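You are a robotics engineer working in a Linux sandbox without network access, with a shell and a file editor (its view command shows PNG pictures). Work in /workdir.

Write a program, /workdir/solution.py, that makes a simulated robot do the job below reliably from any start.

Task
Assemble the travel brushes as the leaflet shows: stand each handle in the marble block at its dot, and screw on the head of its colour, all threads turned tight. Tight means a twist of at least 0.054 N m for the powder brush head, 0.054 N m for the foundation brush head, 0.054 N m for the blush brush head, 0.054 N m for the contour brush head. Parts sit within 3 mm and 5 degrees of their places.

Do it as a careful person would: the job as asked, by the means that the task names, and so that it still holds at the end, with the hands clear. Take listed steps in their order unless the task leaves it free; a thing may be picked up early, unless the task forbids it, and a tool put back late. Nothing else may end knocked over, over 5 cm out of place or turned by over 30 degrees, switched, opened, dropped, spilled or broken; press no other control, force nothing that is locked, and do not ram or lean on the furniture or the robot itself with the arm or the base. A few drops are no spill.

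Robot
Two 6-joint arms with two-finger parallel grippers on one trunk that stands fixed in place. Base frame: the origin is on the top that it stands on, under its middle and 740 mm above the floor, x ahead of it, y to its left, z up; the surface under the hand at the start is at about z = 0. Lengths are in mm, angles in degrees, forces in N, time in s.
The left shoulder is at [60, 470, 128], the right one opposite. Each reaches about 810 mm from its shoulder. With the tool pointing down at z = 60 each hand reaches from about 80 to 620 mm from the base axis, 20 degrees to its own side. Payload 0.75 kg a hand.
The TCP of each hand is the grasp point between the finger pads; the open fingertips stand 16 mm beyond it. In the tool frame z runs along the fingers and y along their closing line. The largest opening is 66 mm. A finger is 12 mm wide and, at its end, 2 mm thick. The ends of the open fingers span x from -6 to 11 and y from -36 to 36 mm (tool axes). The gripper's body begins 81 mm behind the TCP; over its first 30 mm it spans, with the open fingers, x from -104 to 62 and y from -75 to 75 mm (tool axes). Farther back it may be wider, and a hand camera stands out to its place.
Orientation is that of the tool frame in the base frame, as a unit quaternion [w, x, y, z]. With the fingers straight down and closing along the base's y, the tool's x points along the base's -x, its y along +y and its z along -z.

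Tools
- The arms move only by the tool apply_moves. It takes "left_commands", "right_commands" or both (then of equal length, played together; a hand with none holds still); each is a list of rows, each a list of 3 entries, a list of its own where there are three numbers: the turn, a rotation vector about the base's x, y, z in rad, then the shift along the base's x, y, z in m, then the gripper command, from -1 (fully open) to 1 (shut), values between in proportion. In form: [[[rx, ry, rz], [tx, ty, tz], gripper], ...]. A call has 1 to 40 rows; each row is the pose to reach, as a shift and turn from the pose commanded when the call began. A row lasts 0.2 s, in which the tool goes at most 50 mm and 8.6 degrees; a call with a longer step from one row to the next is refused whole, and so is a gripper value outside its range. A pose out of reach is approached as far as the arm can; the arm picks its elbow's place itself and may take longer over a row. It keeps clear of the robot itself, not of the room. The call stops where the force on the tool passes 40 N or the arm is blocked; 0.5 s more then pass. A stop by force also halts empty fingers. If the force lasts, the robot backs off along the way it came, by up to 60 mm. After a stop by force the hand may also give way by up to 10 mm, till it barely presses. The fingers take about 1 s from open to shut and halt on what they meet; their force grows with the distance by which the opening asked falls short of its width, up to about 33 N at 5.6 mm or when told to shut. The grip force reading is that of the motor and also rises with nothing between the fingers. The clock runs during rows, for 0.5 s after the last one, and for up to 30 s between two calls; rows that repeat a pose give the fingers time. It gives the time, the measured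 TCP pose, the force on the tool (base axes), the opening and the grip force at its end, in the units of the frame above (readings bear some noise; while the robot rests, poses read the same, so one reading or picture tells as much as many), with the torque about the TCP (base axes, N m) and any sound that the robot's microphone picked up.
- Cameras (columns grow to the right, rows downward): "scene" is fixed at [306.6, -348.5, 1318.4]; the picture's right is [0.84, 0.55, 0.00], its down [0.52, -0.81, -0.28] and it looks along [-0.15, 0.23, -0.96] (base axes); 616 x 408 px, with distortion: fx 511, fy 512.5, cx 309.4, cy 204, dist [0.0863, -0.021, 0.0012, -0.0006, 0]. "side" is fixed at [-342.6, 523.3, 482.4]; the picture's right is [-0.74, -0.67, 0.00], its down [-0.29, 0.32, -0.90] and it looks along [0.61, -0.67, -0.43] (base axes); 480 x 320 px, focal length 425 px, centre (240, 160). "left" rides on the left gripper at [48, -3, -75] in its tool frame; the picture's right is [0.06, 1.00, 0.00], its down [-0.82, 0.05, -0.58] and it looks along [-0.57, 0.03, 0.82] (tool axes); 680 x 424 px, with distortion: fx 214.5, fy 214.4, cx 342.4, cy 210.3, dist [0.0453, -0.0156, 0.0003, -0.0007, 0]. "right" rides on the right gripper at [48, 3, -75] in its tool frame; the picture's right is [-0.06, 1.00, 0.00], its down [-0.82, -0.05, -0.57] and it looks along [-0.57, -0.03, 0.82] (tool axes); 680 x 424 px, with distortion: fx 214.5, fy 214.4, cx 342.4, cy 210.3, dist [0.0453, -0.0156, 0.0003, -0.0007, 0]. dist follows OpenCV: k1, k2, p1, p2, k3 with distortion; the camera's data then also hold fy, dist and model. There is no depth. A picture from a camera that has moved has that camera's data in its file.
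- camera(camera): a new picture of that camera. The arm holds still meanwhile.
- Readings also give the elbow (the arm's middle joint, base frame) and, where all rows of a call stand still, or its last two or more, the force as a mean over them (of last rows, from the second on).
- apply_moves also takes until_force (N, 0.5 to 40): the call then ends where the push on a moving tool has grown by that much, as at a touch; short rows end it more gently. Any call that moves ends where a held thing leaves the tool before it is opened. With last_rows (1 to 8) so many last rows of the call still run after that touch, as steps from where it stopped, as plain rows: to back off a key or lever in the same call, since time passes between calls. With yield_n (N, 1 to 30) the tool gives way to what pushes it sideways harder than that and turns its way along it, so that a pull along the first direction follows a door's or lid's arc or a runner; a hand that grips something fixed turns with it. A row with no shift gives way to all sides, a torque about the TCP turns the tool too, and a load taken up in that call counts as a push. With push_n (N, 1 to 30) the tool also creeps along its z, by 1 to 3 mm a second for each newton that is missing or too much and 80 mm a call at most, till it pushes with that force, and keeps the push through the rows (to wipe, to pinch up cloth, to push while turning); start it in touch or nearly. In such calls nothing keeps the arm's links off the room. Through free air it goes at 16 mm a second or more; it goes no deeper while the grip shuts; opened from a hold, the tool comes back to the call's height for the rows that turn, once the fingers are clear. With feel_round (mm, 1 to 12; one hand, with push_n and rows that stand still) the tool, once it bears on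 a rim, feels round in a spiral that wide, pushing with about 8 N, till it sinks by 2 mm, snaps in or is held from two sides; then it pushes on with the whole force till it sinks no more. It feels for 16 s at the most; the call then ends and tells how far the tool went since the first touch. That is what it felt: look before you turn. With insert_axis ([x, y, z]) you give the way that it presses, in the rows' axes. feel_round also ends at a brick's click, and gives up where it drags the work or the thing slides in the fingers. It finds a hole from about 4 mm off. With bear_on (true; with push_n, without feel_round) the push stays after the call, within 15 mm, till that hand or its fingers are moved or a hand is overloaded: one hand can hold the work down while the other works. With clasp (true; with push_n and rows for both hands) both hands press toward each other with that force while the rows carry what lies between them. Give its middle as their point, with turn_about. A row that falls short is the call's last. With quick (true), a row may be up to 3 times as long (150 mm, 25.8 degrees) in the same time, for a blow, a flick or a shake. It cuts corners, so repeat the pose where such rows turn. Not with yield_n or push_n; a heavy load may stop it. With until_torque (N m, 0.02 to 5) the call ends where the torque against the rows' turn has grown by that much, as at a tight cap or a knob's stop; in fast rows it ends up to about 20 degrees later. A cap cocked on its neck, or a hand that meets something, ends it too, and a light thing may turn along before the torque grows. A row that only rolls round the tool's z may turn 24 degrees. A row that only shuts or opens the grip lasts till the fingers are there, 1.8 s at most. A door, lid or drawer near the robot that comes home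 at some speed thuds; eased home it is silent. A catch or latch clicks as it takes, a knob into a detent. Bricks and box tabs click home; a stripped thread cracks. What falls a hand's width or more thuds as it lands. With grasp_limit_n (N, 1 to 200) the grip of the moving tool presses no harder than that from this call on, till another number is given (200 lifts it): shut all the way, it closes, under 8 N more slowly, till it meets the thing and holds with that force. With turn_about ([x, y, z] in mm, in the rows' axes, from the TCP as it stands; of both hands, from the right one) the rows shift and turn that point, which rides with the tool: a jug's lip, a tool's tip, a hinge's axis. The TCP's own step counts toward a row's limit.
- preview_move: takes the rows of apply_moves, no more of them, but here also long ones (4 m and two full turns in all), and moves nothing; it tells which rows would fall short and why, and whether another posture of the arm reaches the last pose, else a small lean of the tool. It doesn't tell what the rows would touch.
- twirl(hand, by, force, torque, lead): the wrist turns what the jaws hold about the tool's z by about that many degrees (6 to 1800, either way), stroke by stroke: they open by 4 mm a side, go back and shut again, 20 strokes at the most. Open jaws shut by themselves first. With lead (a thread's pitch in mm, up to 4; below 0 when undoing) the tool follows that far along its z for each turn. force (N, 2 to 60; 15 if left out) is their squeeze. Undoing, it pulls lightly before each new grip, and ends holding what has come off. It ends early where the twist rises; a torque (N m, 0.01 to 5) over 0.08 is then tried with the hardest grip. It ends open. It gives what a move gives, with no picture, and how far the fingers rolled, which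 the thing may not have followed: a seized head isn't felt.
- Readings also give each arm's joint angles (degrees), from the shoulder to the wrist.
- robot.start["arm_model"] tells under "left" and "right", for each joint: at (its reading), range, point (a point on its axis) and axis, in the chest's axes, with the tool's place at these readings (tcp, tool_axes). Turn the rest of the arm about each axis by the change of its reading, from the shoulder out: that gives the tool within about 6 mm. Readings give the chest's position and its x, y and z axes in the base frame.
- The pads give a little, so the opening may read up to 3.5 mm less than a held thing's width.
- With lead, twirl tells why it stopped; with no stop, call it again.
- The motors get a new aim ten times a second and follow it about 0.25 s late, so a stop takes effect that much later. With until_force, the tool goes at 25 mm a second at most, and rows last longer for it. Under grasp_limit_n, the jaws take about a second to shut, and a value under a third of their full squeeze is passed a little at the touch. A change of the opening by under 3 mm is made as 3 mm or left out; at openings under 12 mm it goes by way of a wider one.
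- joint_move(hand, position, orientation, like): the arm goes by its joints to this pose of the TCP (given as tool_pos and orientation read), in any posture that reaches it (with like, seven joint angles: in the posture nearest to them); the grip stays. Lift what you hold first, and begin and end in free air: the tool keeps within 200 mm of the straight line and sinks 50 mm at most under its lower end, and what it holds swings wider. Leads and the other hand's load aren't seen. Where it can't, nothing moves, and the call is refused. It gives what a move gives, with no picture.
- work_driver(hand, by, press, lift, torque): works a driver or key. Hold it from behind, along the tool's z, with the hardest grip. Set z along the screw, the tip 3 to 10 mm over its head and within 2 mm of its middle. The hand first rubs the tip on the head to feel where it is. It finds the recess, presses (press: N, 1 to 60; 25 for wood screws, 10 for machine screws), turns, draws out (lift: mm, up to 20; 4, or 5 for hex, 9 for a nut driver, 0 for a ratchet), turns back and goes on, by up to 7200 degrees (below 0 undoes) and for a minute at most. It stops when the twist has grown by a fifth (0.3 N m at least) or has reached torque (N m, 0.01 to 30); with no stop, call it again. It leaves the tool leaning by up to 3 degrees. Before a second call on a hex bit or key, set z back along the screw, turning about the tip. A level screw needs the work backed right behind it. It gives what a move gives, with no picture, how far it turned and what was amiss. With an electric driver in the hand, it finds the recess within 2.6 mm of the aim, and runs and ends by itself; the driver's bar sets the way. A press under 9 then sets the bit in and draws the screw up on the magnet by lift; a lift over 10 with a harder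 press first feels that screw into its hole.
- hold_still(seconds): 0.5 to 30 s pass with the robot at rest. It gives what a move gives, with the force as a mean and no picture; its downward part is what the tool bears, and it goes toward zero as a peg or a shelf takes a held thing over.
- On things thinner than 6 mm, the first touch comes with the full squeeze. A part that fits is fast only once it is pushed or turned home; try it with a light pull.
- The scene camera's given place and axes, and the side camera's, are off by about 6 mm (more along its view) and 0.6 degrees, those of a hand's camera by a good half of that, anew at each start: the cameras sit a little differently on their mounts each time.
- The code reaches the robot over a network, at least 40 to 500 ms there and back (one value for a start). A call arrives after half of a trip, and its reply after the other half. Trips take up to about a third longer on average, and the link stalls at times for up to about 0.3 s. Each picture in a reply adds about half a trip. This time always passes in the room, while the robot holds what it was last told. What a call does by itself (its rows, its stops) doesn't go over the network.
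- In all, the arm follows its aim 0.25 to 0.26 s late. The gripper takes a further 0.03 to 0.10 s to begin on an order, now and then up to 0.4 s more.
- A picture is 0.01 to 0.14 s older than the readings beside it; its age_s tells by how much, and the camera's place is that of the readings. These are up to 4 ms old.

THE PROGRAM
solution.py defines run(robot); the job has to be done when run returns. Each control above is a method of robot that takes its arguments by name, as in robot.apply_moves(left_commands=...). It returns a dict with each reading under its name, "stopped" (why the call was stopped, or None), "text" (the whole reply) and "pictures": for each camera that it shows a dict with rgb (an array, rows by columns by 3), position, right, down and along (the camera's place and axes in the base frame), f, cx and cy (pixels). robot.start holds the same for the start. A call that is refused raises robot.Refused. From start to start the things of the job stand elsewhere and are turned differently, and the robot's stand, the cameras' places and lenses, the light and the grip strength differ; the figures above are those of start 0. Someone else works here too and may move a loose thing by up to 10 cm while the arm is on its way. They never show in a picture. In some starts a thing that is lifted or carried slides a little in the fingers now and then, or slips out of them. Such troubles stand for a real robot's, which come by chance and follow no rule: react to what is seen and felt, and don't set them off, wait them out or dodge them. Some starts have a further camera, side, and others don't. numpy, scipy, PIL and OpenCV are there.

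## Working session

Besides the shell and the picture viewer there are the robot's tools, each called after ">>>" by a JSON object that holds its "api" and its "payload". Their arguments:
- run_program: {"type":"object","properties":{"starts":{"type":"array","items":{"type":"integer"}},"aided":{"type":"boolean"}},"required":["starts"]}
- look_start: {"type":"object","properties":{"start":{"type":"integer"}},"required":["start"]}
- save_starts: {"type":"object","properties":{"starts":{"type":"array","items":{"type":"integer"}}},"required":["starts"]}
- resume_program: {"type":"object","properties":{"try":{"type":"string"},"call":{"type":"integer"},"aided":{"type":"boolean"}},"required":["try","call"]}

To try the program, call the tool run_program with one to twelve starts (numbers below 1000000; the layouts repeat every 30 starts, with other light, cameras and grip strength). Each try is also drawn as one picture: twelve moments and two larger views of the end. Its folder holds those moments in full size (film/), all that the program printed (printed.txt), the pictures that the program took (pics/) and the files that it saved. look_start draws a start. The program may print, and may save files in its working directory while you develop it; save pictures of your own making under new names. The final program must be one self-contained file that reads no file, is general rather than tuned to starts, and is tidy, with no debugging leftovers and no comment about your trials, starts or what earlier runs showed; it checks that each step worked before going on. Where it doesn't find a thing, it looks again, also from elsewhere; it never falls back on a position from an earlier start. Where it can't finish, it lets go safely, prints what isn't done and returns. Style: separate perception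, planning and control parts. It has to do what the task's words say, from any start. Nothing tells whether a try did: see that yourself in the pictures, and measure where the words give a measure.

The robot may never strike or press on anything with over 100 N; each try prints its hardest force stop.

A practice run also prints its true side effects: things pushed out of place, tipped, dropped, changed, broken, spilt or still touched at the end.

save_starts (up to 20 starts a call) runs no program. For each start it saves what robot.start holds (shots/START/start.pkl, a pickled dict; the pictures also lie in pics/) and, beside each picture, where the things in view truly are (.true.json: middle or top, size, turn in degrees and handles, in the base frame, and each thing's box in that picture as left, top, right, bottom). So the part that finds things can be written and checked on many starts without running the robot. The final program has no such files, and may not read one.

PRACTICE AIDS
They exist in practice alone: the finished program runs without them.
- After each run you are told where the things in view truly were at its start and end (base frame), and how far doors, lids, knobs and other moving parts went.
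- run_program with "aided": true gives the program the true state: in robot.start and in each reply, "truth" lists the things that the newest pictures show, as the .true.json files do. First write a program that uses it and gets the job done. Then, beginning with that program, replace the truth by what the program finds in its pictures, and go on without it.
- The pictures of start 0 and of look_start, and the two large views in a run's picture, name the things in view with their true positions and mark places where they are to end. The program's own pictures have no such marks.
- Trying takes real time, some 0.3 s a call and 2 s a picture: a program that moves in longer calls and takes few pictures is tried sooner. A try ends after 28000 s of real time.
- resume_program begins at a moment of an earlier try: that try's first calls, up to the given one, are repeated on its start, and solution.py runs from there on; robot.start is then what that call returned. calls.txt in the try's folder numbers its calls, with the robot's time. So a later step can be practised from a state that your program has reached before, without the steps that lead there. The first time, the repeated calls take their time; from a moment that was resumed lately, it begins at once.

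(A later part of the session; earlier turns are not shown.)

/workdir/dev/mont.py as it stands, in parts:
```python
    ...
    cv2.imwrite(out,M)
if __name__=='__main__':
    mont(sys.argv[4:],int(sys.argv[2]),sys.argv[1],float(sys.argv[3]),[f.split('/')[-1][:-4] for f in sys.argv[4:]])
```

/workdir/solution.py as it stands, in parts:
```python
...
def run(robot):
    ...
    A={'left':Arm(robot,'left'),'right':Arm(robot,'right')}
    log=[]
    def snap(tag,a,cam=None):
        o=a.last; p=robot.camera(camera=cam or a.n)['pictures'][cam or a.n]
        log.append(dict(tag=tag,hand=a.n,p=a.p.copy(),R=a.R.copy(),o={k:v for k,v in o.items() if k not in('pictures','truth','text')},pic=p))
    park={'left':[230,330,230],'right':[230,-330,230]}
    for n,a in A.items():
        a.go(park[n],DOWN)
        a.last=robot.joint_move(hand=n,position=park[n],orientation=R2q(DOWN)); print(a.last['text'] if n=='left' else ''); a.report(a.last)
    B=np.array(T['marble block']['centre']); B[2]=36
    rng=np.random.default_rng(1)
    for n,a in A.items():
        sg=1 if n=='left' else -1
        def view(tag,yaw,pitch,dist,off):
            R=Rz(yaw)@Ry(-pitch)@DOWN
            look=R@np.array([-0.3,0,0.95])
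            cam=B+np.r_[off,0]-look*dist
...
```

>>> {"api": "run_program", "payload": {"starts": [0,8,21], "aided": true}}

```text
start 0: the program ran to its end; ended at 156 s after 124 calls; force stops 0; side effects: none; picture: runs/005_start0/film.png
truly, at the start (base frame, mm): marble block middle [242.0, 30.0, 18.0], turned 1.0 degrees; pink brush handle middle [210.0, 181.0, 19.0], turned -75.0 degrees; teal brush handle middle [186.0, 268.0, 19.0], turned -75.0 degrees; black brush handle middle [221.0, 137.0, 19.0], turned -75.0 degrees; purple brush handle middle [198.0, 224.0, 19.0], turned -75.0 degrees; powder brush head middle [289.0, -361.0, 33.0], turned -91.0 degrees; foundation brush head middle [222.0, -279.0, 30.0], turned -91.0 degrees; blush brush head middle [292.0, -281.0, 29.0], turned -91.0 degrees; contour brush head middle [219.0, -359.0, 26.0], turned -91.0 degrees; leaflet middle [506.0, -124.0, 133.0], turned -84.0 degrees; handle tray middle [205.0, 203.0, 6.0], turned -75.0 degrees; brush head tray middle [255.0, -320.0, 6.0], turned -91.0 degrees; lilac pyjama shorts middle [289.0, 474.0, 34.0], its own corners (two of the hem, then the upper outer ends) [[279.0, 428.0, 1.0], [408.0, 437.0, 1.0], [408.0, 541.0, 5.0], [259.0, 567.0, 2.0]], the middle of its top edge [365.0, 494.0, 1.0], 18% lying open
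truly, at the end (base frame, mm): marble block middle [242.0, 30.0, 18.0], turned 1.0 degrees; pink brush handle middle [210.0, 181.0, 19.0], turned -75.0 degrees; teal brush handle middle [186.0, 268.0, 19.0], turned -75.0 degrees; black brush handle middle [221.0, 137.0, 19.0], turned -75.0 degrees; purple brush handle middle [198.0, 224.0, 19.0], turned -75.0 degrees; powder brush head middle [289.0, -361.0, 33.0], turned -91.0 degrees; foundation brush head middle [222.0, -279.0, 30.0], turned -91.0 degrees; blush brush head middle [292.0, -281.0, 29.0], turned -91.0 degrees; contour brush head middle [219.0, -359.0, 26.0], turned -91.0 degrees; brush head tray middle [255.0, -320.0, 6.0], turned -91.0 degrees; lilac pyjama shorts middle [289.0, 474.0, 34.0], its own corners (two of the hem, then the upper outer ends) [[279.0, 428.0, 1.0], [408.0, 437.0, 1.0], [408.0, 541.0, 5.0], [259.0, 567.0, 2.0]], the middle of its top edge [365.0, 494.0, 1.0], 18% lying open; handle tray middle [205.0, 203.0, 6.0], turned -75.0 degrees; leaflet middle [506.0, -124.0, 133.0], turned -84.0 degrees
one []
right t 129.3 cmd [254.   0. 113.] err [-1.9 -1.1 -6.9] [-1.   0.5  0. ] F [-8.6, -18.5, -4.2] T [0.26, -0.2, -0.03] op 66.0 0.1 j [67.7, 33.0, 0.0, 64.8, 0.1, 83.3, 7.6] None []
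right t 131.2 cmd [248.   0. 113.] err [ 2.3 -0.4 -7. ] [-1.   0.5  0.1] F [1.6, 2.6, 3.0] T [-0.08, -0.02, 0.08] op 66.0 0.1 j [67.9, 33.1, 0.0, 64.9, 0.1, 83.3, 7.8] None []
right t 133.2 cmd [242.   0. 113.] err [  1.6  -1.3 -12.2] [-1.6  0.8  0.2] F [4.8, 10.9, 4.3] T [-0.35, 0.1, 0.05] op 66.0 0.2 j [68.6, 33.0, 0.0, 65.9, 0.1, 82.9, 8.4] None []
right t 135.2 cmd [236.   0. 113.] err [  1.4  -1.7 -16. ] [-2.1  0.9  0. ] F [5.8, 13.6, 3.2] T [-0.36, 0.09, 0.04] op 66.0 0.0 j [69.2, 33.0, 0.0, 66.8, 0.1, 82.6, 9.1] None []
right t 137.2 cmd [242.  12. 113.] err [-0.4 -2.1 -7.2] [-1.   0.5  0.1] F [-7.0, -19.8, -3.8] T [0.34, -0.18, 0.06] op 66.0 0.1 j [69.2, 34.6, 0.0, 62.3, 0.1, 84.3, 9.1] None []
right t 139.1 cmd [242. -12. 113.] err [ -3.3  -1.1 -23.4] [-2.8  1.3  0. ] F [7.5, 21.5, 0.6] T [-0.36, 0.06, -0.02] op 66.0 0.1 j [68.6, 31.7, 0.0, 70.4, 0.1, 81.1, 8.5] None []
right t 141.0 cmd [242.   0. 128.] err [  0.3  -2.8 -10.2] [-1.3  0.6  0. ] F [-5.7, -16.7, -4.6] T [0.34, -0.18, 0.03] op 66.0 0.0 j [68.6, 31.7, 0.0, 64.9, 0.1, 84.8, 8.5] None []
right t 142.9 cmd [242.   0. 103.] err [-0.1 -0.3 -2.8] [-0.6  0.4  0. ] F [2.1, 3.1, 6.4] T [-0.38, 0.07, 0.04] op 66.0 0.1 j [68.8, 32.3, 0.0, 67.3, 0.2, 81.2, 8.6] None []
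right t 145.1 cmd [242.   0. 103.] err [-0.4 -0.3 -4.3] [-0.7  0.4  0.1] F [1.3, 2.6, 5.1] T [-0.39, 0.05, 0.06] op 50.1 0.1 j [68.8, 32.4, 0.0, 67.5, 0.2, 81.0, 8.6] None []
right t 147.2 cmd [242.   0. 103.] err [-0.6 -0.5 -4.9] [-0.8  0.5  0.1] F [2.2, 2.7, 4.5] T [-0.35, 0.02, 0.05] op 33.0 0.1 j [68.8, 32.4, 0.0, 67.5, 0.2, 81.0, 8.6] None []
right t 149.3 cmd [242.   0. 103.] err [-0.8 -0.5 -5.4] [-0.9  0.6 -0.3] F [-2.6, -8.4, 1.0] T [0.06, -0.11, 0.03] op 17.0 0.0 j [68.8, 32.4, 0.0, 67.6, 0.2, 81.0, 9.0] None []
right t 151.5 cmd [242.   0. 103.] err [-1.  -0.5 -5.3] [-0.9  0.6 -0.3] F [-3.7, -8.7, 0.4] T [0.05, -0.15, 0.03] op 0.0 25.7 j [68.8, 32.5, 0.0, 67.5, 0.2, 81.0, 9.0] None []
right t 153.4 cmd [242.   0. 183.] err [ -0.1   0.1 -16.3] [-1.9  0.8 -0.3] F [-3.6, -9.9, -5.7] T [0.22, -0.1, 0.06] op 56.9 2.0 j [68.9, 32.6, 0.0, 54.1, 0.0, 95.4, 9.1] None []
right t 156.0 cmd [ 230. -330.  230.] err [ 1.1  4.2 -6.5] [-0.6  0.9  0.5] F [7.0, 6.2, 3.4] T [0.29, -0.22, 0.04] op 65.7 0.1 j [40.0, -24.9, 0.0, 115.3, 0.1, 90.7, 39.5] None []

start 8: the program ran to its end; ended at 122 s after 124 calls; force stops 0; side effects: none; picture: runs/005_start8/film.png
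truly, at the start (base frame, mm): marble block middle [279.0, 23.0, 18.0], turned 142.0 degrees; pink brush handle middle [280.0, 238.0, 19.0], turned -82.0 degrees; teal brush handle middle [268.0, 327.0, 19.0], turned -82.0 degrees; black brush handle middle [287.0, 193.0, 19.0], turned -82.0 degrees; purple brush handle middle [274.0, 282.0, 19.0], turned -82.0 degrees; powder brush head middle [338.0, -280.0, 33.0], turned -88.0 degrees; foundation brush head middle [265.0, -203.0, 30.0], turned -88.0 degrees; blush brush head middle [335.0, -200.0, 29.0], turned -88.0 degrees; contour brush head middle [268.0, -283.0, 26.0], turned -88.0 degrees; brush head tray middle [302.0, -241.0, 6.0], turned -88.0 degrees; leaflet middle [553.0, 29.0, 133.0], turned -105.0 degrees; handle tray middle [279.0, 260.0, 6.0], turned -82.0 degrees; lilac pyjama shorts middle [339.0, 524.0, 34.0], its own corners (two of the hem, then the upper outer ends) [[329.0, 478.0, 1.0], [458.0, 487.0, 1.0], [457.0, 592.0, 5.0], [309.0, 617.0, 2.0]], the middle of its top edge [415.0, 544.0, 1.0], 18% lying open
truly, at the end (base frame, mm): marble block middle [279.0, 23.0, 18.0], turned 142.0 degrees; pink brush handle middle [280.0, 238.0, 19.0], turned -82.0 degrees; teal brush handle middle [268.0, 327.0, 19.0], turned -82.0 degrees; black brush handle middle [287.0, 193.0, 19.0], turned -82.0 degrees; purple brush handle middle [274.0, 282.0, 19.0], turned -82.0 degrees; powder brush head middle [338.0, -280.0, 33.0], turned -88.0 degrees; foundation brush head middle [265.0, -203.0, 30.0], turned -88.0 degrees; blush brush head middle [335.0, -200.0, 29.0], turned -88.0 degrees; contour brush head middle [268.0, -283.0, 26.0], turned -88.0 degrees; handle tray middle [279.0, 260.0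, 6.0], turned -82.0 degrees; brush head tray middle [302.0, -241.0, 6.0], turned -88.0 degrees; lilac pyjama shorts middle [339.0, 524.0, 34.0], its own corners (two of the hem, then the upper outer ends) [[329.0, 478.0, 1.0], [458.0, 487.0, 1.0], [457.0, 592.0, 5.0], [309.0, 617.0, 2.0]], the middle of its top edge [415.0, 544.0, 1.0], 18% lying open
ne []
right t 101.8 cmd [291.  -7. 113.] err [-3.5 -1.2 -7. ] [-0.8  0.3  0. ] F [-10.3, -18.0, -4.5] T [0.37, -0.04, -0.01] op 66.0 0.0 j [63.7, 34.8, 0.0, 61.8, 0.0, 84.3, 3.7] None []
right t 103.2 cmd [285.  -7. 113.] err [ 0.3 -0.9 -8.2] [-1.1  0.5 -0.1] F [4.3, 7.3, 3.7] T [-0.23, 0.2, 0.02] op 66.0 0.1 j [64.0, 34.8, 0.0, 62.0, 0.0, 84.3, 4.0] None []
right t 104.6 cmd [279.  -7. 113.] err [  0.2  -1.8 -14.8] [-1.7  0.7 -0.1] F [6.1, 12.8, 2.8] T [-0.26, 0.2, 0.01] op 66.0 0.2 j [64.6, 34.8, 0.0, 63.3, 0.0, 83.8, 4.6] None []
right t 106.0 cmd [273.  -7. 113.] err [ -0.5  -1.7 -19.2] [-2.2  1.   0. ] F [8.9, 16.8, 2.6] T [-0.27, 0.19, 0.01] op 66.0 0.0 j [65.3, 34.8, 0.0, 64.2, 0.0, 83.4, 5.2] None []
right t 107.4 cmd [279.   5. 113.] err [-1.2 -2.2 -6.6] [-0.8  0.3  0. ] F [-8.4, -19.4, -4.1] T [0.33, -0.06, -0.02] op 66.0 0.1 j [65.3, 36.2, 0.0, 59.4, 0.0, 85.4, 5.3] None []
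right t 108.8 cmd [279. -19. 113.] err [ -2.3  -0.7 -23.5] [-2.7  1.2 -0.1] F [10.4, 20.7, 1.0] T [-0.27, 0.2, -0.02] op 66.0 0.1 j [64.3, 33.5, 0.0, 67.3, 0.0, 82.1, 4.4] None []
right t 110.2 cmd [279.  -7. 128.] err [ -0.7  -3.1 -10.3] [-1.2  0.5 -0.1] F [-7.4, -15.7, -5.0] T [0.3, -0.09, 0.01] op 66.0 0.1 j [64.6, 33.4, 0.0, 62.0, 0.0, 85.9, 4.6] None []
right t 111.5 cmd [279.  -7. 103.] err [ 0.  -1.1 -3.5] [-0.5  0.2 -0.1] F [1.9, 2.6, 6.0] T [-0.26, 0.23, 0.01] op 66.0 0.1 j [64.6, 33.9, 0.0, 64.7, 0.0, 82.1, 4.6] None []
right t 113.1 cmd [279.  -7. 103.] err [-0.5 -1.  -4. ] [-0.5  0.5 -0.1] F [0.2, 0.3, 4.4] T [-0.31, 0.04, 0.03] op 50.0 0.1 j [64.6, 33.9, 0.0, 64.7, 0.1, 82.1, 4.6] None []
right t 114.7 cmd [279.  -7. 103.] err [-0.5 -1.1 -4.9] [-0.6  0.3 -0.1] F [-3.7, -8.7, -0.3] T [0.25, -0.01, 0.0] op 33.0 0.0 j [64.6, 34.0, 0.0, 64.7, 0.0, 82.1, 4.7] None []
right t 116.2 cmd [279.  -7. 103.] err [-1.  -1.  -5.2] [-0.6  0.4 -0.1] F [-2.3, -2.3, 1.5] T [-0.05, -0.09, 0.0] op 17.0 0.1 j [64.6, 34.0, 0.0, 64.7, 0.2, 82.1, 4.7] None []
right t 118.2 cmd [279.  -7. 103.] err [-0.3 -1.4 -6.2] [-0.8  0.2 -0.1] F [3.4, 3.3, 4.4] T [-0.22, 0.21, 0.0] op 0.0 25.4 j [64.7, 34.0, 0.0, 65.0, -0.1, 81.8, 4.8] None []
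right t 119.3 cmd [279.  -7. 183.] err [ -0.3  -0.9 -12.3] [-1.1  0.5 -0.3] F [-7.1, -14.9, -6.3] T [0.23, -0.01, 0.03] op 58.7 1.6 j [64.7, 33.9, 0.0, 51.0, 0.0, 96.5, 4.8] None []
right t 121.8 cmd [ 230. -330.  230.] err [ 3.2  3.2 -4.2] [-0.6  0.8  0.5] F [7.9, 6.4, 3.4] T [0.2, -0.21, 0.05] op 66.0 0.2 j [39.6, -24.8, 0.0, 114.7, 0.0, 91.1, 39.0] None []

start 21: the program ran to its end; ended at 174 s after 124 calls; force stops 0; side effects: none; picture: runs/005_start21/film.png
truly, at the start (base frame, mm): marble block middle [229.0, -47.0, 18.0], turned -92.0 degrees; pink brush handle middle [215.0, 194.0, 19.0], turned -91.0 degrees; teal brush handle middle [217.0, 284.0, 19.0], turned -91.0 degrees; black brush handle middle [214.0, 149.0, 19.0], turned -91.0 degrees; purple brush handle middle [216.0, 239.0, 19.0], turned -91.0 degrees; powder brush head middle [294.0, -315.0, 33.0], turned -90.0 degrees; foundation brush head middle [225.0, -234.0, 30.0], turned -90.0 degrees; blush brush head middle [295.0, -235.0, 29.0], turned -90.0 degrees; contour brush head middle [224.0, -314.0, 26.0], turned -90.0 degrees; handle tray middle [217.0, 217.0, 6.0], turned -91.0 degrees; brush head tray middle [259.0, -275.0, 6.0], turned -90.0 degrees; leaflet middle [541.0, -12.0, 133.0], turned -100.0 degrees; lilac pyjama shorts middle [289.0, 474.0, 33.0], its own corners (two of the hem, then the upper outer ends) [[279.0, 428.0, 1.0], [408.0, 437.0, 1.0], [407.0, 541.0, 5.0], [259.0, 567.0, 2.0]], the middle of its top edge [365.0, 494.0, 1.0], 18% lying open
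truly, at the end (base frame, mm): marble block middle [283.0, -65.0, 18.0], turned -92.0 degrees; pink brush handle middle [215.0, 194.0, 19.0], turned -91.0 degrees; teal brush handle middle [217.0, 284.0, 19.0], turned -91.0 degrees; black brush handle middle [214.0, 149.0, 19.0], turned -91.0 degrees; purple brush handle middle [216.0, 239.0, 19.0], turned -91.0 degrees; powder brush head middle [294.0, -315.0, 33.0], turned -90.0 degrees; foundation brush head middle [225.0, -234.0, 30.0], turned -90.0 degrees; blush brush head middle [295.0, -235.0, 29.0], turned -90.0 degrees; contour brush head middle [224.0, -314.0, 26.0], turned -90.0 degrees; brush head tray middle [259.0, -275.0, 6.0], turned -90.0 degrees; handle tray middle [217.0, 217.0, 6.0], turned -91.0 degrees; lilac pyjama shorts middle [289.0, 474.0, 33.0], its own corners (two of the hem, then the upper outer ends) [[279.0, 428.0, 1.0], [408.0, 437.0, 1.0], [407.0, 541.0, 5.0], [259.0, 567.0, 2.0]], the middle of its top edge [365.0, 494.0, 1.0], 18% lying open
9] None []
right t 143.9 cmd [241. -77. 113.] err [-2.7 -1.1 -5.9] [-0.7  0.4  0. ] F [-6.8, -15.3, -3.8] T [0.41, -0.15, -0.05] op 65.9 0.0 j [65.5, 17.5, 0.0, 89.8, 0.1, 73.5, 5.4] None []
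right t 146.2 cmd [235. -77. 113.] err [ 1.3 -0.1 -6. ] [-0.8  0.5  0. ] F [5.0, 7.5, 3.1] T [-0.11, 0.12, 0.01] op 65.9 0.1 j [65.8, 17.6, 0.0, 89.7, 0.1, 73.6, 5.7] None []
right t 148.4 cmd [229. -77. 113.] err [ -0.1  -1.7 -11.3] [-1.5  0.7  0. ] F [4.4, 9.1, 0.8] T [-0.13, 0.12, 0.02] op 65.9 0.0 j [66.6, 17.6, 0.0, 90.8, 0.1, 73.3, 6.6] None []
right t 150.7 cmd [223. -77. 113.] err [ -0.3  -0.3 -12.8] [-1.7  0.7  0.2] F [5.3, 14.1, 2.4] T [-0.25, 0.15, -0.01] op 65.9 0.1 j [67.5, 17.6, 0.0, 91.1, 0.1, 73.2, 7.3] None []
right t 153.0 cmd [229. -65. 113.] err [-1.5 -1.9 -5.3] [-0.7  0.4  0.1] F [-6.1, -16.4, -3.9] T [0.4, -0.11, 0.01] op 65.9 0.0 j [67.4, 18.6, 0.0, 88.1, 0.1, 74.2, 7.3] None []
right t 155.3 cmd [229. -89. 113.] err [ -3.2  -0.3 -15.9] [-2.  1.  0.] F [6.1, 17.1, 1.2] T [-0.37, 0.2, -0.06] op 65.9 0.1 j [66.4, 16.3, 0.0, 93.7, 0.1, 72.4, 6.4] None []
right t 157.5 cmd [229. -77. 128.] err [-0.5 -2.4 -9.4] [-1.1  0.5  0. ] F [-4.9, -12.4, -5.2] T [0.38, -0.18, 0.0] op 65.9 0.1 j [66.7, 16.3, 0.0, 89.4, 0.1, 75.7, 6.6] None []
right t 159.8 cmd [229. -77. 103.] err [ 0.4  0.6 -0.6] [-0.4  0.2  0. ] F [0.7, 3.1, 6.0] T [-0.38, 0.21, -0.01] op 65.9 0.0 j [66.7, 17.2, 0.0, 91.3, 0.1, 72.0, 6.6] None []
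right t 162.2 cmd [229. -77. 103.] err [ 0.8  0.9 -1.4] [-0.2  0.1  0. ] F [0.7, 1.7, 6.4] T [-0.34, 0.18, -0.02] op 50.0 0.0 j [66.7, 17.2, 0.0, 91.4, 0.0, 71.8, 6.6] None []
right t 164.7 cmd [229. -77. 103.] err [ 0.3  0.2 -2.3] [-0.4  0.2  0. ] F [0.3, 0.9, 5.2] T [-0.32, 0.17, -0.03] op 33.0 0.0 j [66.7, 17.2, 0.0, 91.5, 0.0, 71.7, 6.6] None []
right t 167.1 cmd [229. -77. 103.] err [ 0.1  0.  -2.8] [-0.4  0.3  0. ] F [0.0, -1.3, 3.5] T [-0.03, 0.06, 0.02] op 16.9 0.0 j [66.7, 17.3, 0.0, 91.5, 0.0, 71.7, 6.6] None []
right t 169.6 cmd [229. -77. 103.] err [ 0.2  0.  -3.1] [-0.5  0.4  0. ] F [-1.4, -0.2, 3.1] T [-0.06, 0.07, -0.02] op 0.0 25.9 j [66.7, 17.3, 0.0, 91.6, 0.0, 71.7, 6.6] None []
right t 171.6 cmd [229. -77. 183.] err [ -0.2   0.4 -20.4] [-2.5  1.2  0. ] F [0.1, -1.7, -8.3] T [0.26, -0.02, 0.01] op 53.3 2.2 j [66.7, 16.1, 0.0, 81.1, 0.0, 85.7, 6.6] None []
right t 174.2 cmd [ 230. -330.  230.] err [ 1.3  4.3 -4.2] [-0.6  0.3  0.8] F [7.8, 7.1, 4.0] T [0.31, -0.26, 0.04] op 65.7 0.1 j [40.2, -25.1, 0.0, 115.0, -0.2, 90.9, 39.3] None []
```

```bash
ls /workdir/runs
```

```text
003_start0
004_start0
005_start0
005_start21
005_start8
```

```bash
cd /workdir; mkdir -p src
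cat > src/a_geometry.py <<'E'
"""Assemble the travel brushes: stand each handle in its socket, then screw its head on.

Lengths are in mm. Angles are in radians unless a name says degrees. Poses are 4 x 4 matrices.
"""
import cv2
import numpy as np
from scipy.optimize import least_squares
from scipy.spatial.transform import Rotation

# ======================================================================================
# Geometry
# ======================================================================================

X, Y, Z = np.eye(3)
DOWN = np.diag([-1.0, 1.0, -1.0])
rad = np.radians


def unit(v):
    v = np.asarray(v, float)
    return v / np.maximum(np.linalg.norm(v, axis=-1, keepdims=True), 1e-9)


def wrap(angle, period=2 * np.pi):
    return (angle + period / 2) % period - period / 2


def rot(vector):
    return cv2.Rodrigues(np.array(vector, float))[0]


def rotvec(matrix):
    return Rotation.from_matrix(matrix[:3, :3]).as_rotvec()


def nearest_rotation(matrix):
    u, _, vt = np.linalg.svd(matrix)
    return u @ vt


def pose(rotation=None, position=(0, 0, 0)):
    T = np.eye(4)
    if rotation is not None:
        T[:3, :3] = rotation
    T[:3, 3] = position
    return T


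def flat_pose(x, y, z, yaw):
    return pose(rot(Z * yaw), (x, y, z))


def inverse(T):
    return pose(T[:3, :3].T, -T[:3, :3].T @ T[:3, 3])


def apply(T, points):
    return np.asarray(points, float) @ T[:3, :3].T + T[:3, 3]


def shifted(T, shift):
    return pose(T[:3, :3], T[:3, 3] + shift)


def twist(six):
    """The pose with this shift (first three) and rotation vector (last three)."""
    return pose(rot(six[3:]), six[:3])


def untwist(T):
    return np.r_[T[:3, 3], rotvec(T)]


def heading(vector):
    return np.arctan2(vector[1], vector[0])


def turn_onto(a, b):
    """The least rotation that takes direction a to direction b."""
    axis = np.cross(a, b)
    return rot(unit(axis) * np.arctan2(np.linalg.norm(axis), np.dot(a, b)))


def ring(radius, count, z=0.0):
    a = np.arange(count) * 2 * np.pi / count
    return np.c_[radius * np.cos(a), radius * np.sin(a), np.full(count, z)]
E
cat > dev/build.py <<'E'
import glob,sys
def source(extra=()):
    return '\n\n'.join(open(f).read().rstrip('\n')+'\n' for f in sorted(glob.glob('/workdir/src/*.py'))+list(extra))
def load():
    g={}
    for f in sorted(glob.glob('/workdir/src/*.py')): exec(compile(open(f).read(),f,'exec'),g)
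    return g
if __name__=='__main__':
    open('/workdir/solution.py','w').write(source(sys.argv[1:]))
E
cat > dev/blk0.py <<'E'
import sys,pickle; sys.path.insert(0,'/workdir/dev')
import build; globals().update(build.load())
class View:
    def __init__(s,pic):
        s.rgb=pic['rgb'].astype(np.float32); s.f=np.array([pic['f'],pic.get('fy',pic['f'])]); s.c=np.array([pic['cx'],pic['cy']]); s.dist=np.array(pic.get('dist',[0]*5),float)
        s.T=pose(nearest_rotation(np.array([pic['right'],pic['down'],pic['along']]).T),pic['position']); s.white=s.rgb.min(2)
    def project(s,P):
        z=np.maximum(P[...,2],1); x=P[...,0]/z; y=P[...,1]/z; r=np.minimum(x*x+y*y,4.); k1,k2,p1,p2,_=s.dist
        g=1+k1*r+k2*r*r
        return np.stack([x*g+2*p1*x*y+p2*(r+2*x*x),y*g+p1*(r+2*y*y)+2*p2*x*y],-1)*s.f+s.c
def sample(im,px): 
    sh=px.shape[:-1]; p=px.reshape(-1,sh[-1],2).astype(np.float32)
    o=cv2.remap(im,p,None,cv2.INTER_LINEAR,borderMode=cv2.BORDER_REPLICATE); return o.reshape(sh+im.shape[2:])
G0=np.array([62.3,8.45,-19.2,6.,118,30])
def edges(G):
    pitch,h,dy,r,L,W=G; P=[];N=[];K=[]
    for k in range(4):
        c=np.array([(k-1.5)*pitch,0,0])
        for n in (X,Y,-X,-Y):
            for t in np.linspace(-.7,.7,5): P.append(c+n*h+np.cross(Z,n)*t*h); N.append(n); K.append(0)
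        for n in ring(1,14): P.append(c+Y*dy+n*r); N.append(n); K.append(1)
    for sg in (1,-1):
        for t in np.linspace(-.95,.95,24): P.append([t*L,sg*W,0]); N.append(-Y*sg); K.append(2)
        for t in np.linspace(-.85,.85,8): P.append([sg*L,t*W,0]); N.append(-X*sg); K.append(2)
    return np.array(P),np.array(N,float),np.array(K)
def measure(v,T,P,N,reach,mask):
    px=v.project(apply(T,P)); t=unit(v.project(apply(T,P+np.cross(N,Z)*.2))-px); n=np.c_[-t[:,1],t[:,0]]
    n*=np.sign(((v.project(apply(T,P+N*.2))-px)*n).sum(1))[:,None]
    s=np.arange(-reach-2,reach+2.01,.5)
    prof=sum(sample(v.white,px[:,None]+n[:,None]*s[None,:,None]+t[:,None]*o) for o in (-1,0,1))/3
    prof=cv2.GaussianBlur(prof,(0,1),1.2,sigmaY=1e-3)
    g=np.gradient(prof,axis=1)*2
    w=g*np.exp(-.5*(s/(reach*1.0))**2); w[:,:4]=-1e9; w[:,-4:]=-1e9
    i=w.argmax(1); r=np.arange(len(i)); a,b,c=g[r,i-1],g[r,i],g[r,i+1]
    off=s[i]+.5*np.clip(.5*(a-c)/np.minimum(a-2*b+c,-1e-6),-1,1)
    q=px+n*off[:,None]
    ok=(b>3)&(q[:,0]>3)&(q[:,0]<676)&(q[:,1]>3)&(q[:,1]<420)&(sample(mask,q[None])[0]<.1)&(apply(T,P)[:,2]>20)
    return q,n,ok
def fingers(v):
    d=(cv2.GaussianBlur(v.rgb.max(2),(0,0),1)<75).astype(np.uint8); d[:140]=0
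    d=cv2.morphologyEx(d,cv2.MORPH_OPEN,np.ones((3,3)))
    n,l=cv2.connectedComponents(d); keep=set(l[-3].tolist())-{0}
    return cv2.dilate(np.isin(l,list(keep)).astype(np.float32),np.ones((7,7)))
def fit(v,T,G=G0,reaches=(8,5,3,2,2)):
    P,N,K=edges(G); m=fingers(v)
    for reach in reaches:
        q,n,ok=measure(v,T,P,N,reach,m)
        f=lambda x:((v.project(apply(T@twist(x*[1,1,1,.01,.01,.01]),P[ok]))-q[ok])*n[ok]).sum(1)
        r=least_squares(lambda x:np.r_[f(x),x*.01],np.zeros(6),loss='cauchy',f_scale=reach/5); e=f(r.x); T=T@twist(r.x*[1,1,1,.01,.01,.01])
    return T,(np.abs(e)<.6).sum(),np.median(np.abs(e)),(q,n,ok)
def search(v,cell=2.):
    xs=np.arange(40,460,cell); ys=np.arange(-280,320,cell)
    W=np.stack([*np.meshgrid(xs,ys),np.full((len(ys),len(xs)),36.)],-1)
    C=apply(inverse(v.T),W); px=v.project(C)
    ok=(C[...,2]>20)&(px[...,0]>0)&(px[...,0]<679)&(px[...,1]>0)&(px[...,1]<423)&(sample(fingers(v),px)<.1)
    im=np.log(sample(cv2.GaussianBlur(v.rgb,(0,0),.7),px)+12)
    bg=cv2.morphologyEx(cv2.GaussianBlur(im,(0,0),.7),cv2.MORPH_CLOSE,cv2.getStructuringElement(cv2.MORPH_ELLIPSE,(13,13)))
    d=cv2.GaussianBlur(bg-im,(0,0),1.5); r,g,b=d[...,0],d[...,1],d[...,2]
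    dark=np.tanh(cv2.GaussianBlur(d.min(2),(0,0),1.5)/.5)
    maps=[np.tanh(np.maximum(np.minimum(g-r,2*(g-b)),0)/.3),np.tanh(np.maximum(r-np.maximum(g,b),0)/.3),np.tanh(d.min(2)/.8),np.tanh(np.maximum(np.minimum(g-b,2*(g-r)),0)/.3)]+[dark]*4
    maps=[m*ok for m in maps]
    F=np.array([((k-1.5)*62.3,-19.2,0) for k in range(4)]+[((k-1.5)*62.3,0,0) for k in range(4)])
    pad=60; wide=[np.pad(cv2.GaussianBlur(cv2.dilate(m,np.ones((3,3))),(0,0),1),pad) for m in maps]
    best=(-1,)
    for sc in (.9,.95,1,1.05,1.1):
        for yaw in rad(np.arange(0,360,3)):
            o=np.round((F@rot(Z*yaw).T)[:,:2]*sc/cell).astype(int)
            S=sum(m[pad+j:pad+j+len(ys),pad+i:pad+i+len(xs)] for m,(i,j) in zip(wide,o))
            k=S.argmax()
            if S.flat[k]>best[0]: best=(S.flat[k],yaw,o,np.unravel_index(k,S.shape))
    sc,yaw,o,(cj,ci)=best; obs=[];pts=[]
    for m,(i,j),f in zip(maps,o,F):
        m=np.pad(m,pad); w=m[pad+cj+j-3:pad+cj+j+4,pad+ci+i-3:pad+ci+i+4]
        if w.max()<.3: continue
        w=np.maximum(w-.7*w.max(),0); dj,di=(w.sum(1)@np.arange(-3,4)/w.sum(),w.sum(0)@np.arange(-3,4)/w.sum())
        obs.append(v.project(apply(inverse(v.T),[xs[0]+(ci+i+di)*cell,ys[0]+(cj+j+dj)*cell,36]))); pts.append(f)
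    T=inverse(v.T)@flat_pose(xs[ci],ys[cj],36,yaw)
    if len(pts)>=3:
        r=least_squares(lambda x:np.r_[(v.project(apply(T@twist(x),pts))-obs).ravel(),x*[.05,.05,.1,25,25,1]],np.zeros(6),loss='soft_l1'); T=T@twist(r.x)
    return T,sc
if __name__=='__main__':
    np.set_printoptions(precision=2,suppress=True,linewidth=200)
    for st in (0,8,21):
        m,TT,log=pickle.load(open(f'/workdir/runs/005_start{st}/log.pkl','rb'))
        b=TT['marble block']; B=flat_pose(*b['centre'][:2],36,rad(b['yaw']))
        out=[]
        for k,e in enumerate(log):
            v=View(e['pic']); T,sc=search(v); T,n,md,ms=fit(v,T)
            e['Tcb']=T; e['n']=n; e['ms']=ms; e['Tread']=v.T
            D=B@inverse(T); out.append(f"{k}{e['hand'][0]} {sc:.1f} {n} {md:.2f} {(D[:3,3]-v.T[:3,3]).round(0)} {np.degrees(rotvec(D@inverse(v.T))).round(1)}")
        if st!=8: print('\n'.join(' | '.join(out[i:i+3]) for i in range(0,len(out),3)))
        pickle.dump((m,TT,log),open(f'/workdir/dev/cal{st}.pkl','wb'))
E
time python3 dev/blk0.py
```

```text
0l 7.1 170 0.26 [-3. -5.  6.] [ 1.2 -4.4 -1.9] | 1l 3.8 107 0.22 [-1. -4.  4.] [ 1.1 -4.2 -2. ] | 2l 7.0 156 0.26 [-1. -3.  2.] [ 1.5 -4.3 -1.9]
3l 5.3 120 0.19 [-1. -5.  1.] [ 2.3 -4.  -1.8] | 4l 3.4 78 0.29 [-6. -9. -2.] [ 4.  -5.  -2.1] | 5l 4.5 95 0.24 [-2. -3.  1.] [ 2.  -3.8 -2.2]
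6l 7.1 132 0.33 [-2. -5.  2.] [ 1.9 -4.3 -2.3] | 7l 3.7 99 0.23 [-1. -5.  4.] [ 1.2 -4.2 -2.5] | 8l 6.2 147 0.23 [-1. -4.  3.] [ 1.2 -4.2 -2.4]
9l 5.7 145 0.20 [-2. -5.  4.] [ 1.3 -4.  -3.1] | 10l 5.6 139 0.09 [ 2. -3.  6.] [ 2.7 -4.  -1.9] | 11l 5.6 146 0.10 [ 1. -2.  8.] [ 3.8 -3.7 -1.7]
12l 7.0 187 0.07 [ 2. -4.  5.] [ 1.8 -4.4 -1.8] | 13l 3.8 83 0.22 [ 120. -400.   -3.] [  -9.2   -3.4 -179.7] | 14l 4.4 98 0.26 [-1. -5.  2.] [ 1.7 -4.1 -2.4]
15l 4.4 97 0.30 [-1. -5.  2.] [ 1.7 -4.  -2.4] | 16l 4.4 97 0.34 [-1. -4.  2.] [ 1.5 -4.1 -2.3] | 17l 4.4 103 0.35 [-1. -5.  2.] [ 1.8 -4.1 -2.3]
18l 4.4 92 0.36 [-1. -5.  2.] [ 1.7 -4.1 -2.3] | 19l 4.4 93 0.34 [-0. -5.  2.] [ 1.6 -4.1 -2.4] | 20l 4.3 89 0.41 [-2. -5.  2.] [ 1.8 -4.4 -2.4]
21l 5.3 118 0.27 [-1. -5.  2.] [ 1.9 -4.1 -2.5] | 22l 5.3 99 0.35 [-1. -5.  3.] [ 1.9 -4.2 -2.3] | 23l 4.5 97 0.33 [-1. -4.  2.] [ 1.4 -4.1 -2.3]
24l 4.4 93 0.32 [-1. -5.  2.] [ 1.7 -4.1 -2.5] | 25l 4.1 85 0.29 [-1. -5.  3.] [ 1.7 -4.1 -2.5] | 26l 3.4 74 0.32 [-2. -5.  2.] [ 1.6 -4.4 -2.4]
27l 2.8 29 0.66 [ -7.  16. -13.] [-5.5 -2.3  3.8] | 28l 2.6 42 0.52 [ -3. -14.   9.] [ 4.8 -5.9 -4.6] | 29r 7.2 156 0.24 [-3. 10. -1.] [ 2.8 -1.5  8.8]
30r 6.1 133 0.22 [-1.  6. -3.] [ 3.1 -1.8  8.8] | 31r 6.6 151 0.21 [-2.  0. -3.] [ 3.2 -2.5  8.7] | 32r 5.3 135 0.21 [-6. -5. -3.] [ 3.4 -2.7  8.8]
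33r 5.8 114 0.27 [-10.  -0.   1.] [ 1.7 -1.9  8.7] | 34r 5.2 116 0.26 [-6. -3. -3.] [ 3.  -2.7  8.9] | 35r 6.2 115 0.26 [-2.  2. -3.] [ 2.7 -2.5  8.8]
36r 6.2 121 0.30 [-0.  7. -3.] [ 3.  -1.7  8.9] | 37r 6.1 137 0.28 [-1.  3. -2.] [ 2.2 -3.7  8.8] | 38r 6.0 146 0.17 [-2.  4.  1.] [ 1.3 -5.   8.5]
39r 5.4 151 0.10 [ 1.  3. -3.] [ 2.4 -3.4  8.6] | 40r 5.3 157 0.13 [-2.  3. -3.] [ 2.  -4.2  7.9] | 41r 5.2 150 0.08 [-2.  3. -4.] [ 2.8 -3.5  8.4]
42r 4.0 36 0.87 [102.  33. -13.] [-0.7  2.8 96.9] | 43r 5.3 102 0.29 [ 0.  3. -3.] [ 3.1 -2.   9. ] | 44r 5.3 104 0.28 [ 0.  3. -3.] [ 3.1 -2.   9. ]
45r 5.4 104 0.23 [-0.  3. -3.] [ 3.  -2.1  8.9] | 46r 5.4 103 0.25 [-0.  3. -3.] [ 2.9 -2.1  8.9] | 47r 5.4 104 0.25 [ 0.  3. -3.] [ 3.2 -2.   8.9]
48r 5.3 104 0.25 [ 0.  3. -3.] [ 3.2 -1.8  9.1] | 49r 5.3 97 0.30 [-1.  3. -3.] [ 3.1 -1.9  8.9] | 50r 5.4 98 0.38 [-2.  3. -3.] [ 3.  -2.5  8.7]
51r 5.3 98 0.29 [-1.  4. -3.] [ 2.8 -2.   8.9] | 52r 5.3 104 0.28 [-0.  2. -3.] [ 3.2 -2.   8.9] | 53r 5.3 103 0.31 [ 0.  3. -3.] [ 3.  -1.9  9. ]
54r 4.4 85 0.30 [ 0.  3. -3.] [ 3. -2.  9.] | 55r 3.4 30 0.68 [-2. 40. 14.] [-8.8 -4.4 16.3] | 56r 3.3 32 0.67 [-2. 50. 14.] [-11.9  -4.2  18.4]
57r 5.3 84 0.38 [-0.  3. -3.] [ 2.9 -2.   8.9]
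0l 6.2 141 0.15 [ 2. -5. -4.] [-1.1 -0.8 -5.6] | 1l 7.0 157 0.19 [-1. -0. -5.] [-0.9 -2.5 -5.6] | 2l 5.5 123 0.12 [-1.  5. -5.] [-0.9 -1.5 -5.7]
3l 7.4 161 0.21 [-5.  6. -5.] [-0.4 -1.1 -5.6] | 4l 5.8 131 0.22 [-8.  5. -3.] [-0.8 -0.2 -5.6] | 5l 7.4 134 0.27 [-3.  6. -4.] [-0.5 -0.7 -5.7]
6l 5.1 102 0.14 [ 1.  5. -5.] [-0.8 -1.3 -5.7] | 7l 6.3 128 0.24 [-52.  17.  -5.] [-0.7 -1.7 -5.5] | 8l 7.0 154 0.22 [-51.  19.  -5.] [ 0.1 -2.3 -5.3]
9l 6.5 169 0.25 [-51.  19.  -4.] [ 0.7 -3.2 -4.9] | 10l 6.2 177 0.28 [-53.  18. -10.] [-0.7 -2.9 -5.4] | 11l 5.3 174 0.25 [-53.  17. -14.] [-0.8 -3.6 -5.6]
12l 4.4 138 0.29 [-48.  19. -10.] [-0.8 -2.  -5.7] | 13l 6.6 155 0.32 [-54.  18.  -8.] [-0.4 -3.  -5.1] | 14l 7.0 161 0.19 [-52.  20.  -5.] [-0.5 -1.4 -5.5]
15l 7.0 165 0.18 [-52.  20.  -6.] [-0.6 -1.4 -5.5] | 16l 7.1 165 0.17 [-52.  20.  -5.] [-0.5 -1.3 -5.5] | 17l 7.1 166 0.20 [-52.  20.  -5.] [-0.5 -1.4 -5.5]
18l 7.1 168 0.19 [-52.  20.  -5.] [-0.5 -1.3 -5.4] | 19l 7.0 164 0.19 [-52.  20.  -5.] [-0.5 -1.3 -5.5] | 20l 6.1 137 0.23 [-52.  20.  -5.] [-0.5 -1.2 -5.4]
21l 7.0 152 0.22 [-52.  20.  -6.] [-0.6 -1.4 -5.5] | 22l 6.1 141 0.17 [-52.  20.  -5.] [-0.5 -1.3 -5.5] | 23l 6.1 142 0.18 [-52.  20.  -6.] [-0.6 -1.2 -5.5]
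24l 6.0 140 0.20 [-52.  20.  -5.] [-0.5 -1.2 -5.5] | 25l 6.1 136 0.24 [-52.  20.  -5.] [-0.5 -1.1 -5.5] | 26l 5.3 130 0.19 [-52.  20.  -5.] [-0.5 -1.2 -5.5]
27l 5.1 118 0.21 [-52.  20.  -5.] [-0.5 -1.2 -5.5] | 28l 2.4 29 0.61 [ 68. 108. -12.] [-18.6  14.  -96.3] | 29r 3.7 79 0.18 [-52.   7.  11.] [-2.1  0.2  1.5]
30r 7.0 155 0.22 [-44.   4.  12.] [-1.9  2.3  1.6] | 31r 7.1 179 0.12 [-45.   4.  14.] [-2.3  2.4  1.6] | 32r 3.3 73 0.12 [-46.   5.  16.] [-2.7  3.2  1.6]
33r 7.2 149 0.15 [-49.   7.  11.] [-3.   2.6  1.5] | 34r 3.1 22 1.02 [-44. 104. -16.] [-0.7 -9.8 11.2] | 35r 7.1 165 0.13 [-44.   4.  14.] [-2.3  2.6  1.4]
36r 7.2 122 0.23 [-43.   6.  14.] [-2.4  2.8  1.3] | 37r 6.1 156 0.13 [-45.   1.  11.] [-2.7  1.9  1.3] | 38r 7.0 176 0.15 [-44.  -0.   8.] [-3.3  1.3  0.3]
39r 7.0 196 0.10 [-50.   4.  11.] [-1.7  2.2  1.9] | 40r 6.6 198 0.10 [-52.   5.  10.] [-0.8  2.3  2.1] | 41r 5.1 147 0.09 [-48.   2.  10.] [-2.6  1.7  1.8]
42r 7.0 200 0.10 [-50.   4.  11.] [-1.2  2.2  2. ] | 43r 6.2 150 0.14 [-44.   4.  14.] [-2.2  2.5  1.5] | 44r 6.2 153 0.17 [-44.   4.  14.] [-2.2  2.6  1.5]
45r 6.2 150 0.16 [-44.   4.  14.] [-2.2  2.5  1.5] | 46r 7.2 166 0.16 [-45.   4.  14.] [-2.2  2.5  1.5] | 47r 7.2 165 0.15 [-44.   4.  14.] [-2.2  2.6  1.5]
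48r 6.2 142 0.16 [-44.   5.  14.] [-2.2  2.6  1.4] | 49r 6.2 144 0.17 [-43.   4.  14.] [-2.3  2.7  1.4] | 50r 6.2 142 0.17 [-44.   4.  14.] [-2.4  2.6  1.5]
51r 6.2 142 0.16 [-44.   4.  14.] [-2.2  2.7  1.4] | 52r 6.2 152 0.16 [-44.   4.  14.] [-2.2  2.5  1.5] | 53r 6.2 147 0.16 [-44.   4.  14.] [-2.3  2.6  1.4]
54r 6.1 137 0.17 [-44.   4.  14.] [-2.3  2.5  1.4] | 55r 5.4 132 0.15 [-44.   4.  14.] [-2.3  2.5  1.4] | 56r 4.2 101 0.25 [-44.   3.  13.] [-2.1  2.4  1.5]
57r 2.9 24 0.61 [-57. -12.  -1.] [ 7.9 -5.3 -9.9]
real	0m31.462s
user	0m30.797s
sys	0m0.850s
```

```bash
cd /workdir; cat > dev/blk1.py <<'E'
from blk0 import *
np.set_printoptions(precision=2,suppress=True,linewidth=200)
for st in (0,8,21):
    m,TT,log=pickle.load(open(f'/workdir/dev/cal{st}.pkl','rb'))
    E=[e for e in log if e['n']>110 and e['tag'] in('yaw','pitch','off','base')][::2]
    for e in E: e['v']=View(e['pic'])
    def f(x):
        P,N,K=edges(np.r_[x[:4],118,x[4]]); P=P.copy(); P[K==0,1]+=x[5]; P[K<2,0]+=x[8]; o=[]
        for i,e in enumerate(E):
            q,n,ok=e['ms']; T=e['Tcb']@twist(x[9+6*i:15+6*i]*[1,1,1,.01,.01,.01])
            o.append((((e['v'].project(apply(T,P))-q)*n).sum(1)+np.where(K==2,x[7],x[6]))[ok])
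        return np.concatenate(o)
    r=least_squares(f,np.r_[62.3,8.45,-19.2,6,30,0,0,0,0,np.zeros(6*len(E))],loss='cauchy',f_scale=.3,max_nfev=15)
    print(r.x[:9],np.median(np.abs(r.fun)))
E
cd dev; time python3 blk1.py
```

```text
[ 62.15   8.78 -19.05   6.55  29.97  -0.06  -0.23   0.18  -0.02] 0.11920274889200935
[ 62.3    8.78 -19.32   6.57  29.7   -0.07  -0.36  -0.28   0.11] 0.13478313199925376
[ 62.19   8.74 -18.89   6.58  30.01   0.05  -0.34  -0.14   0.05] 0.1440407748966891
real	0m8.616s
user	0m11.719s
sys	0m0.230s
```

```bash
cd /workdir/dev; cat > blk2.py <<'E'
import blk0
from blk0 import *
np.set_printoptions(precision=2,suppress=True,linewidth=200)
G=np.array([62,8.75,-19,6.5,118,30])
for gam in (1,2.2):
  for st in (0,8,21):
    m,TT,log=pickle.load(open(f'/workdir/dev/cal{st}.pkl','rb'))
    for e in log:
        v=e['v']=View(e['pic']); v.white=255*(v.white/255)**gam
        e['Tcb'],e['n'],e['md'],e['ms']=fit(v,e['Tcb'],G,(2,2))
    E=[e for e in log if e['n']>110 and e['tag'] in('yaw','pitch','off','base')][::2]
    def f(x):
        P,N,K=edges(np.r_[62,x[1:4],x[0],x[4]]); P=P.copy(); P[K==0,1]+=x[5]; P[K<2,0]+=x[8]; o=[]
        for i,e in enumerate(E):
            q,n,ok=e['ms']; T=e['Tcb']@twist(x[12+6*i:18+6*i]*[1,1,1,.01,.01,.01]); v=e['v']
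            v.f=np.array([214.5,214.4])*(1+x[9]/100); v.dist[0]=.0453+x[10]/100
            o.append((((v.project(apply(T,P))-q)*n).sum(1)+np.where(K==2,x[7],x[6]))[ok])
        return np.concatenate(o)
    r=least_squares(f,np.r_[118,8.75,-19.,6.5,30,np.zeros(7),np.zeros(6*len(E))],loss='cauchy',f_scale=.3,max_nfev=15)
    print(gam,np.median([e['md'] for e in E]).round(3),r.x[:11],np.median(np.abs(r.fun)), E[0]['pic']['f'],E[0]['pic']['dist'])
    for e in log: del e['v']
    pickle.dump((m,TT,log),open(f'/workdir/dev/calb{st}_{gam}.pkl','wb'))
E
time python3 blk2.py
```

```text
1 0.189 [117.61   8.75 -18.99   6.55  29.77  -0.03  -0.23   0.12   0.02   0.48   0.2 ] 0.1268339821447235 214.5 [ 0.05 -0.02  0.   -0.    0.  ]
1 0.232 [117.62   8.75 -19.16   6.54  29.72  -0.04  -0.35  -0.12   0.12   0.89   0.15] 0.12793410172859818 214.5 [ 0.05 -0.02  0.   -0.    0.  ]
1 0.26 [117.69   8.67 -18.79   6.52  29.97   0.01  -0.28  -0.05   0.05   0.61   0.07] 0.13197044457019008 214.5 [ 0.05 -0.02  0.   -0.    0.  ]
2.2 0.126 [117.53   8.81 -19.06   6.57  29.66  -0.09  -0.12   0.12   0.    -0.04   0.16] 0.1083827132314636 214.5 [ 0.05 -0.02  0.   -0.    0.  ]
2.2 0.132 [117.4    8.81 -19.26   6.56  29.49  -0.1   -0.11  -0.13   0.06   0.48   0.17] 0.11273523269743727 214.5 [ 0.05 -0.02  0.   -0.    0.  ]
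2.2 0.114 [117.79   8.74 -18.75   6.57  30.08   0.07  -0.07   0.12   0.02   0.55  -0.38] 0.09948811532182938 214.5 [ 0.05 -0.02  0.   -0.    0.  ]
real	0m33.636s
user	0m39.699s
sys	0m0.768s
```

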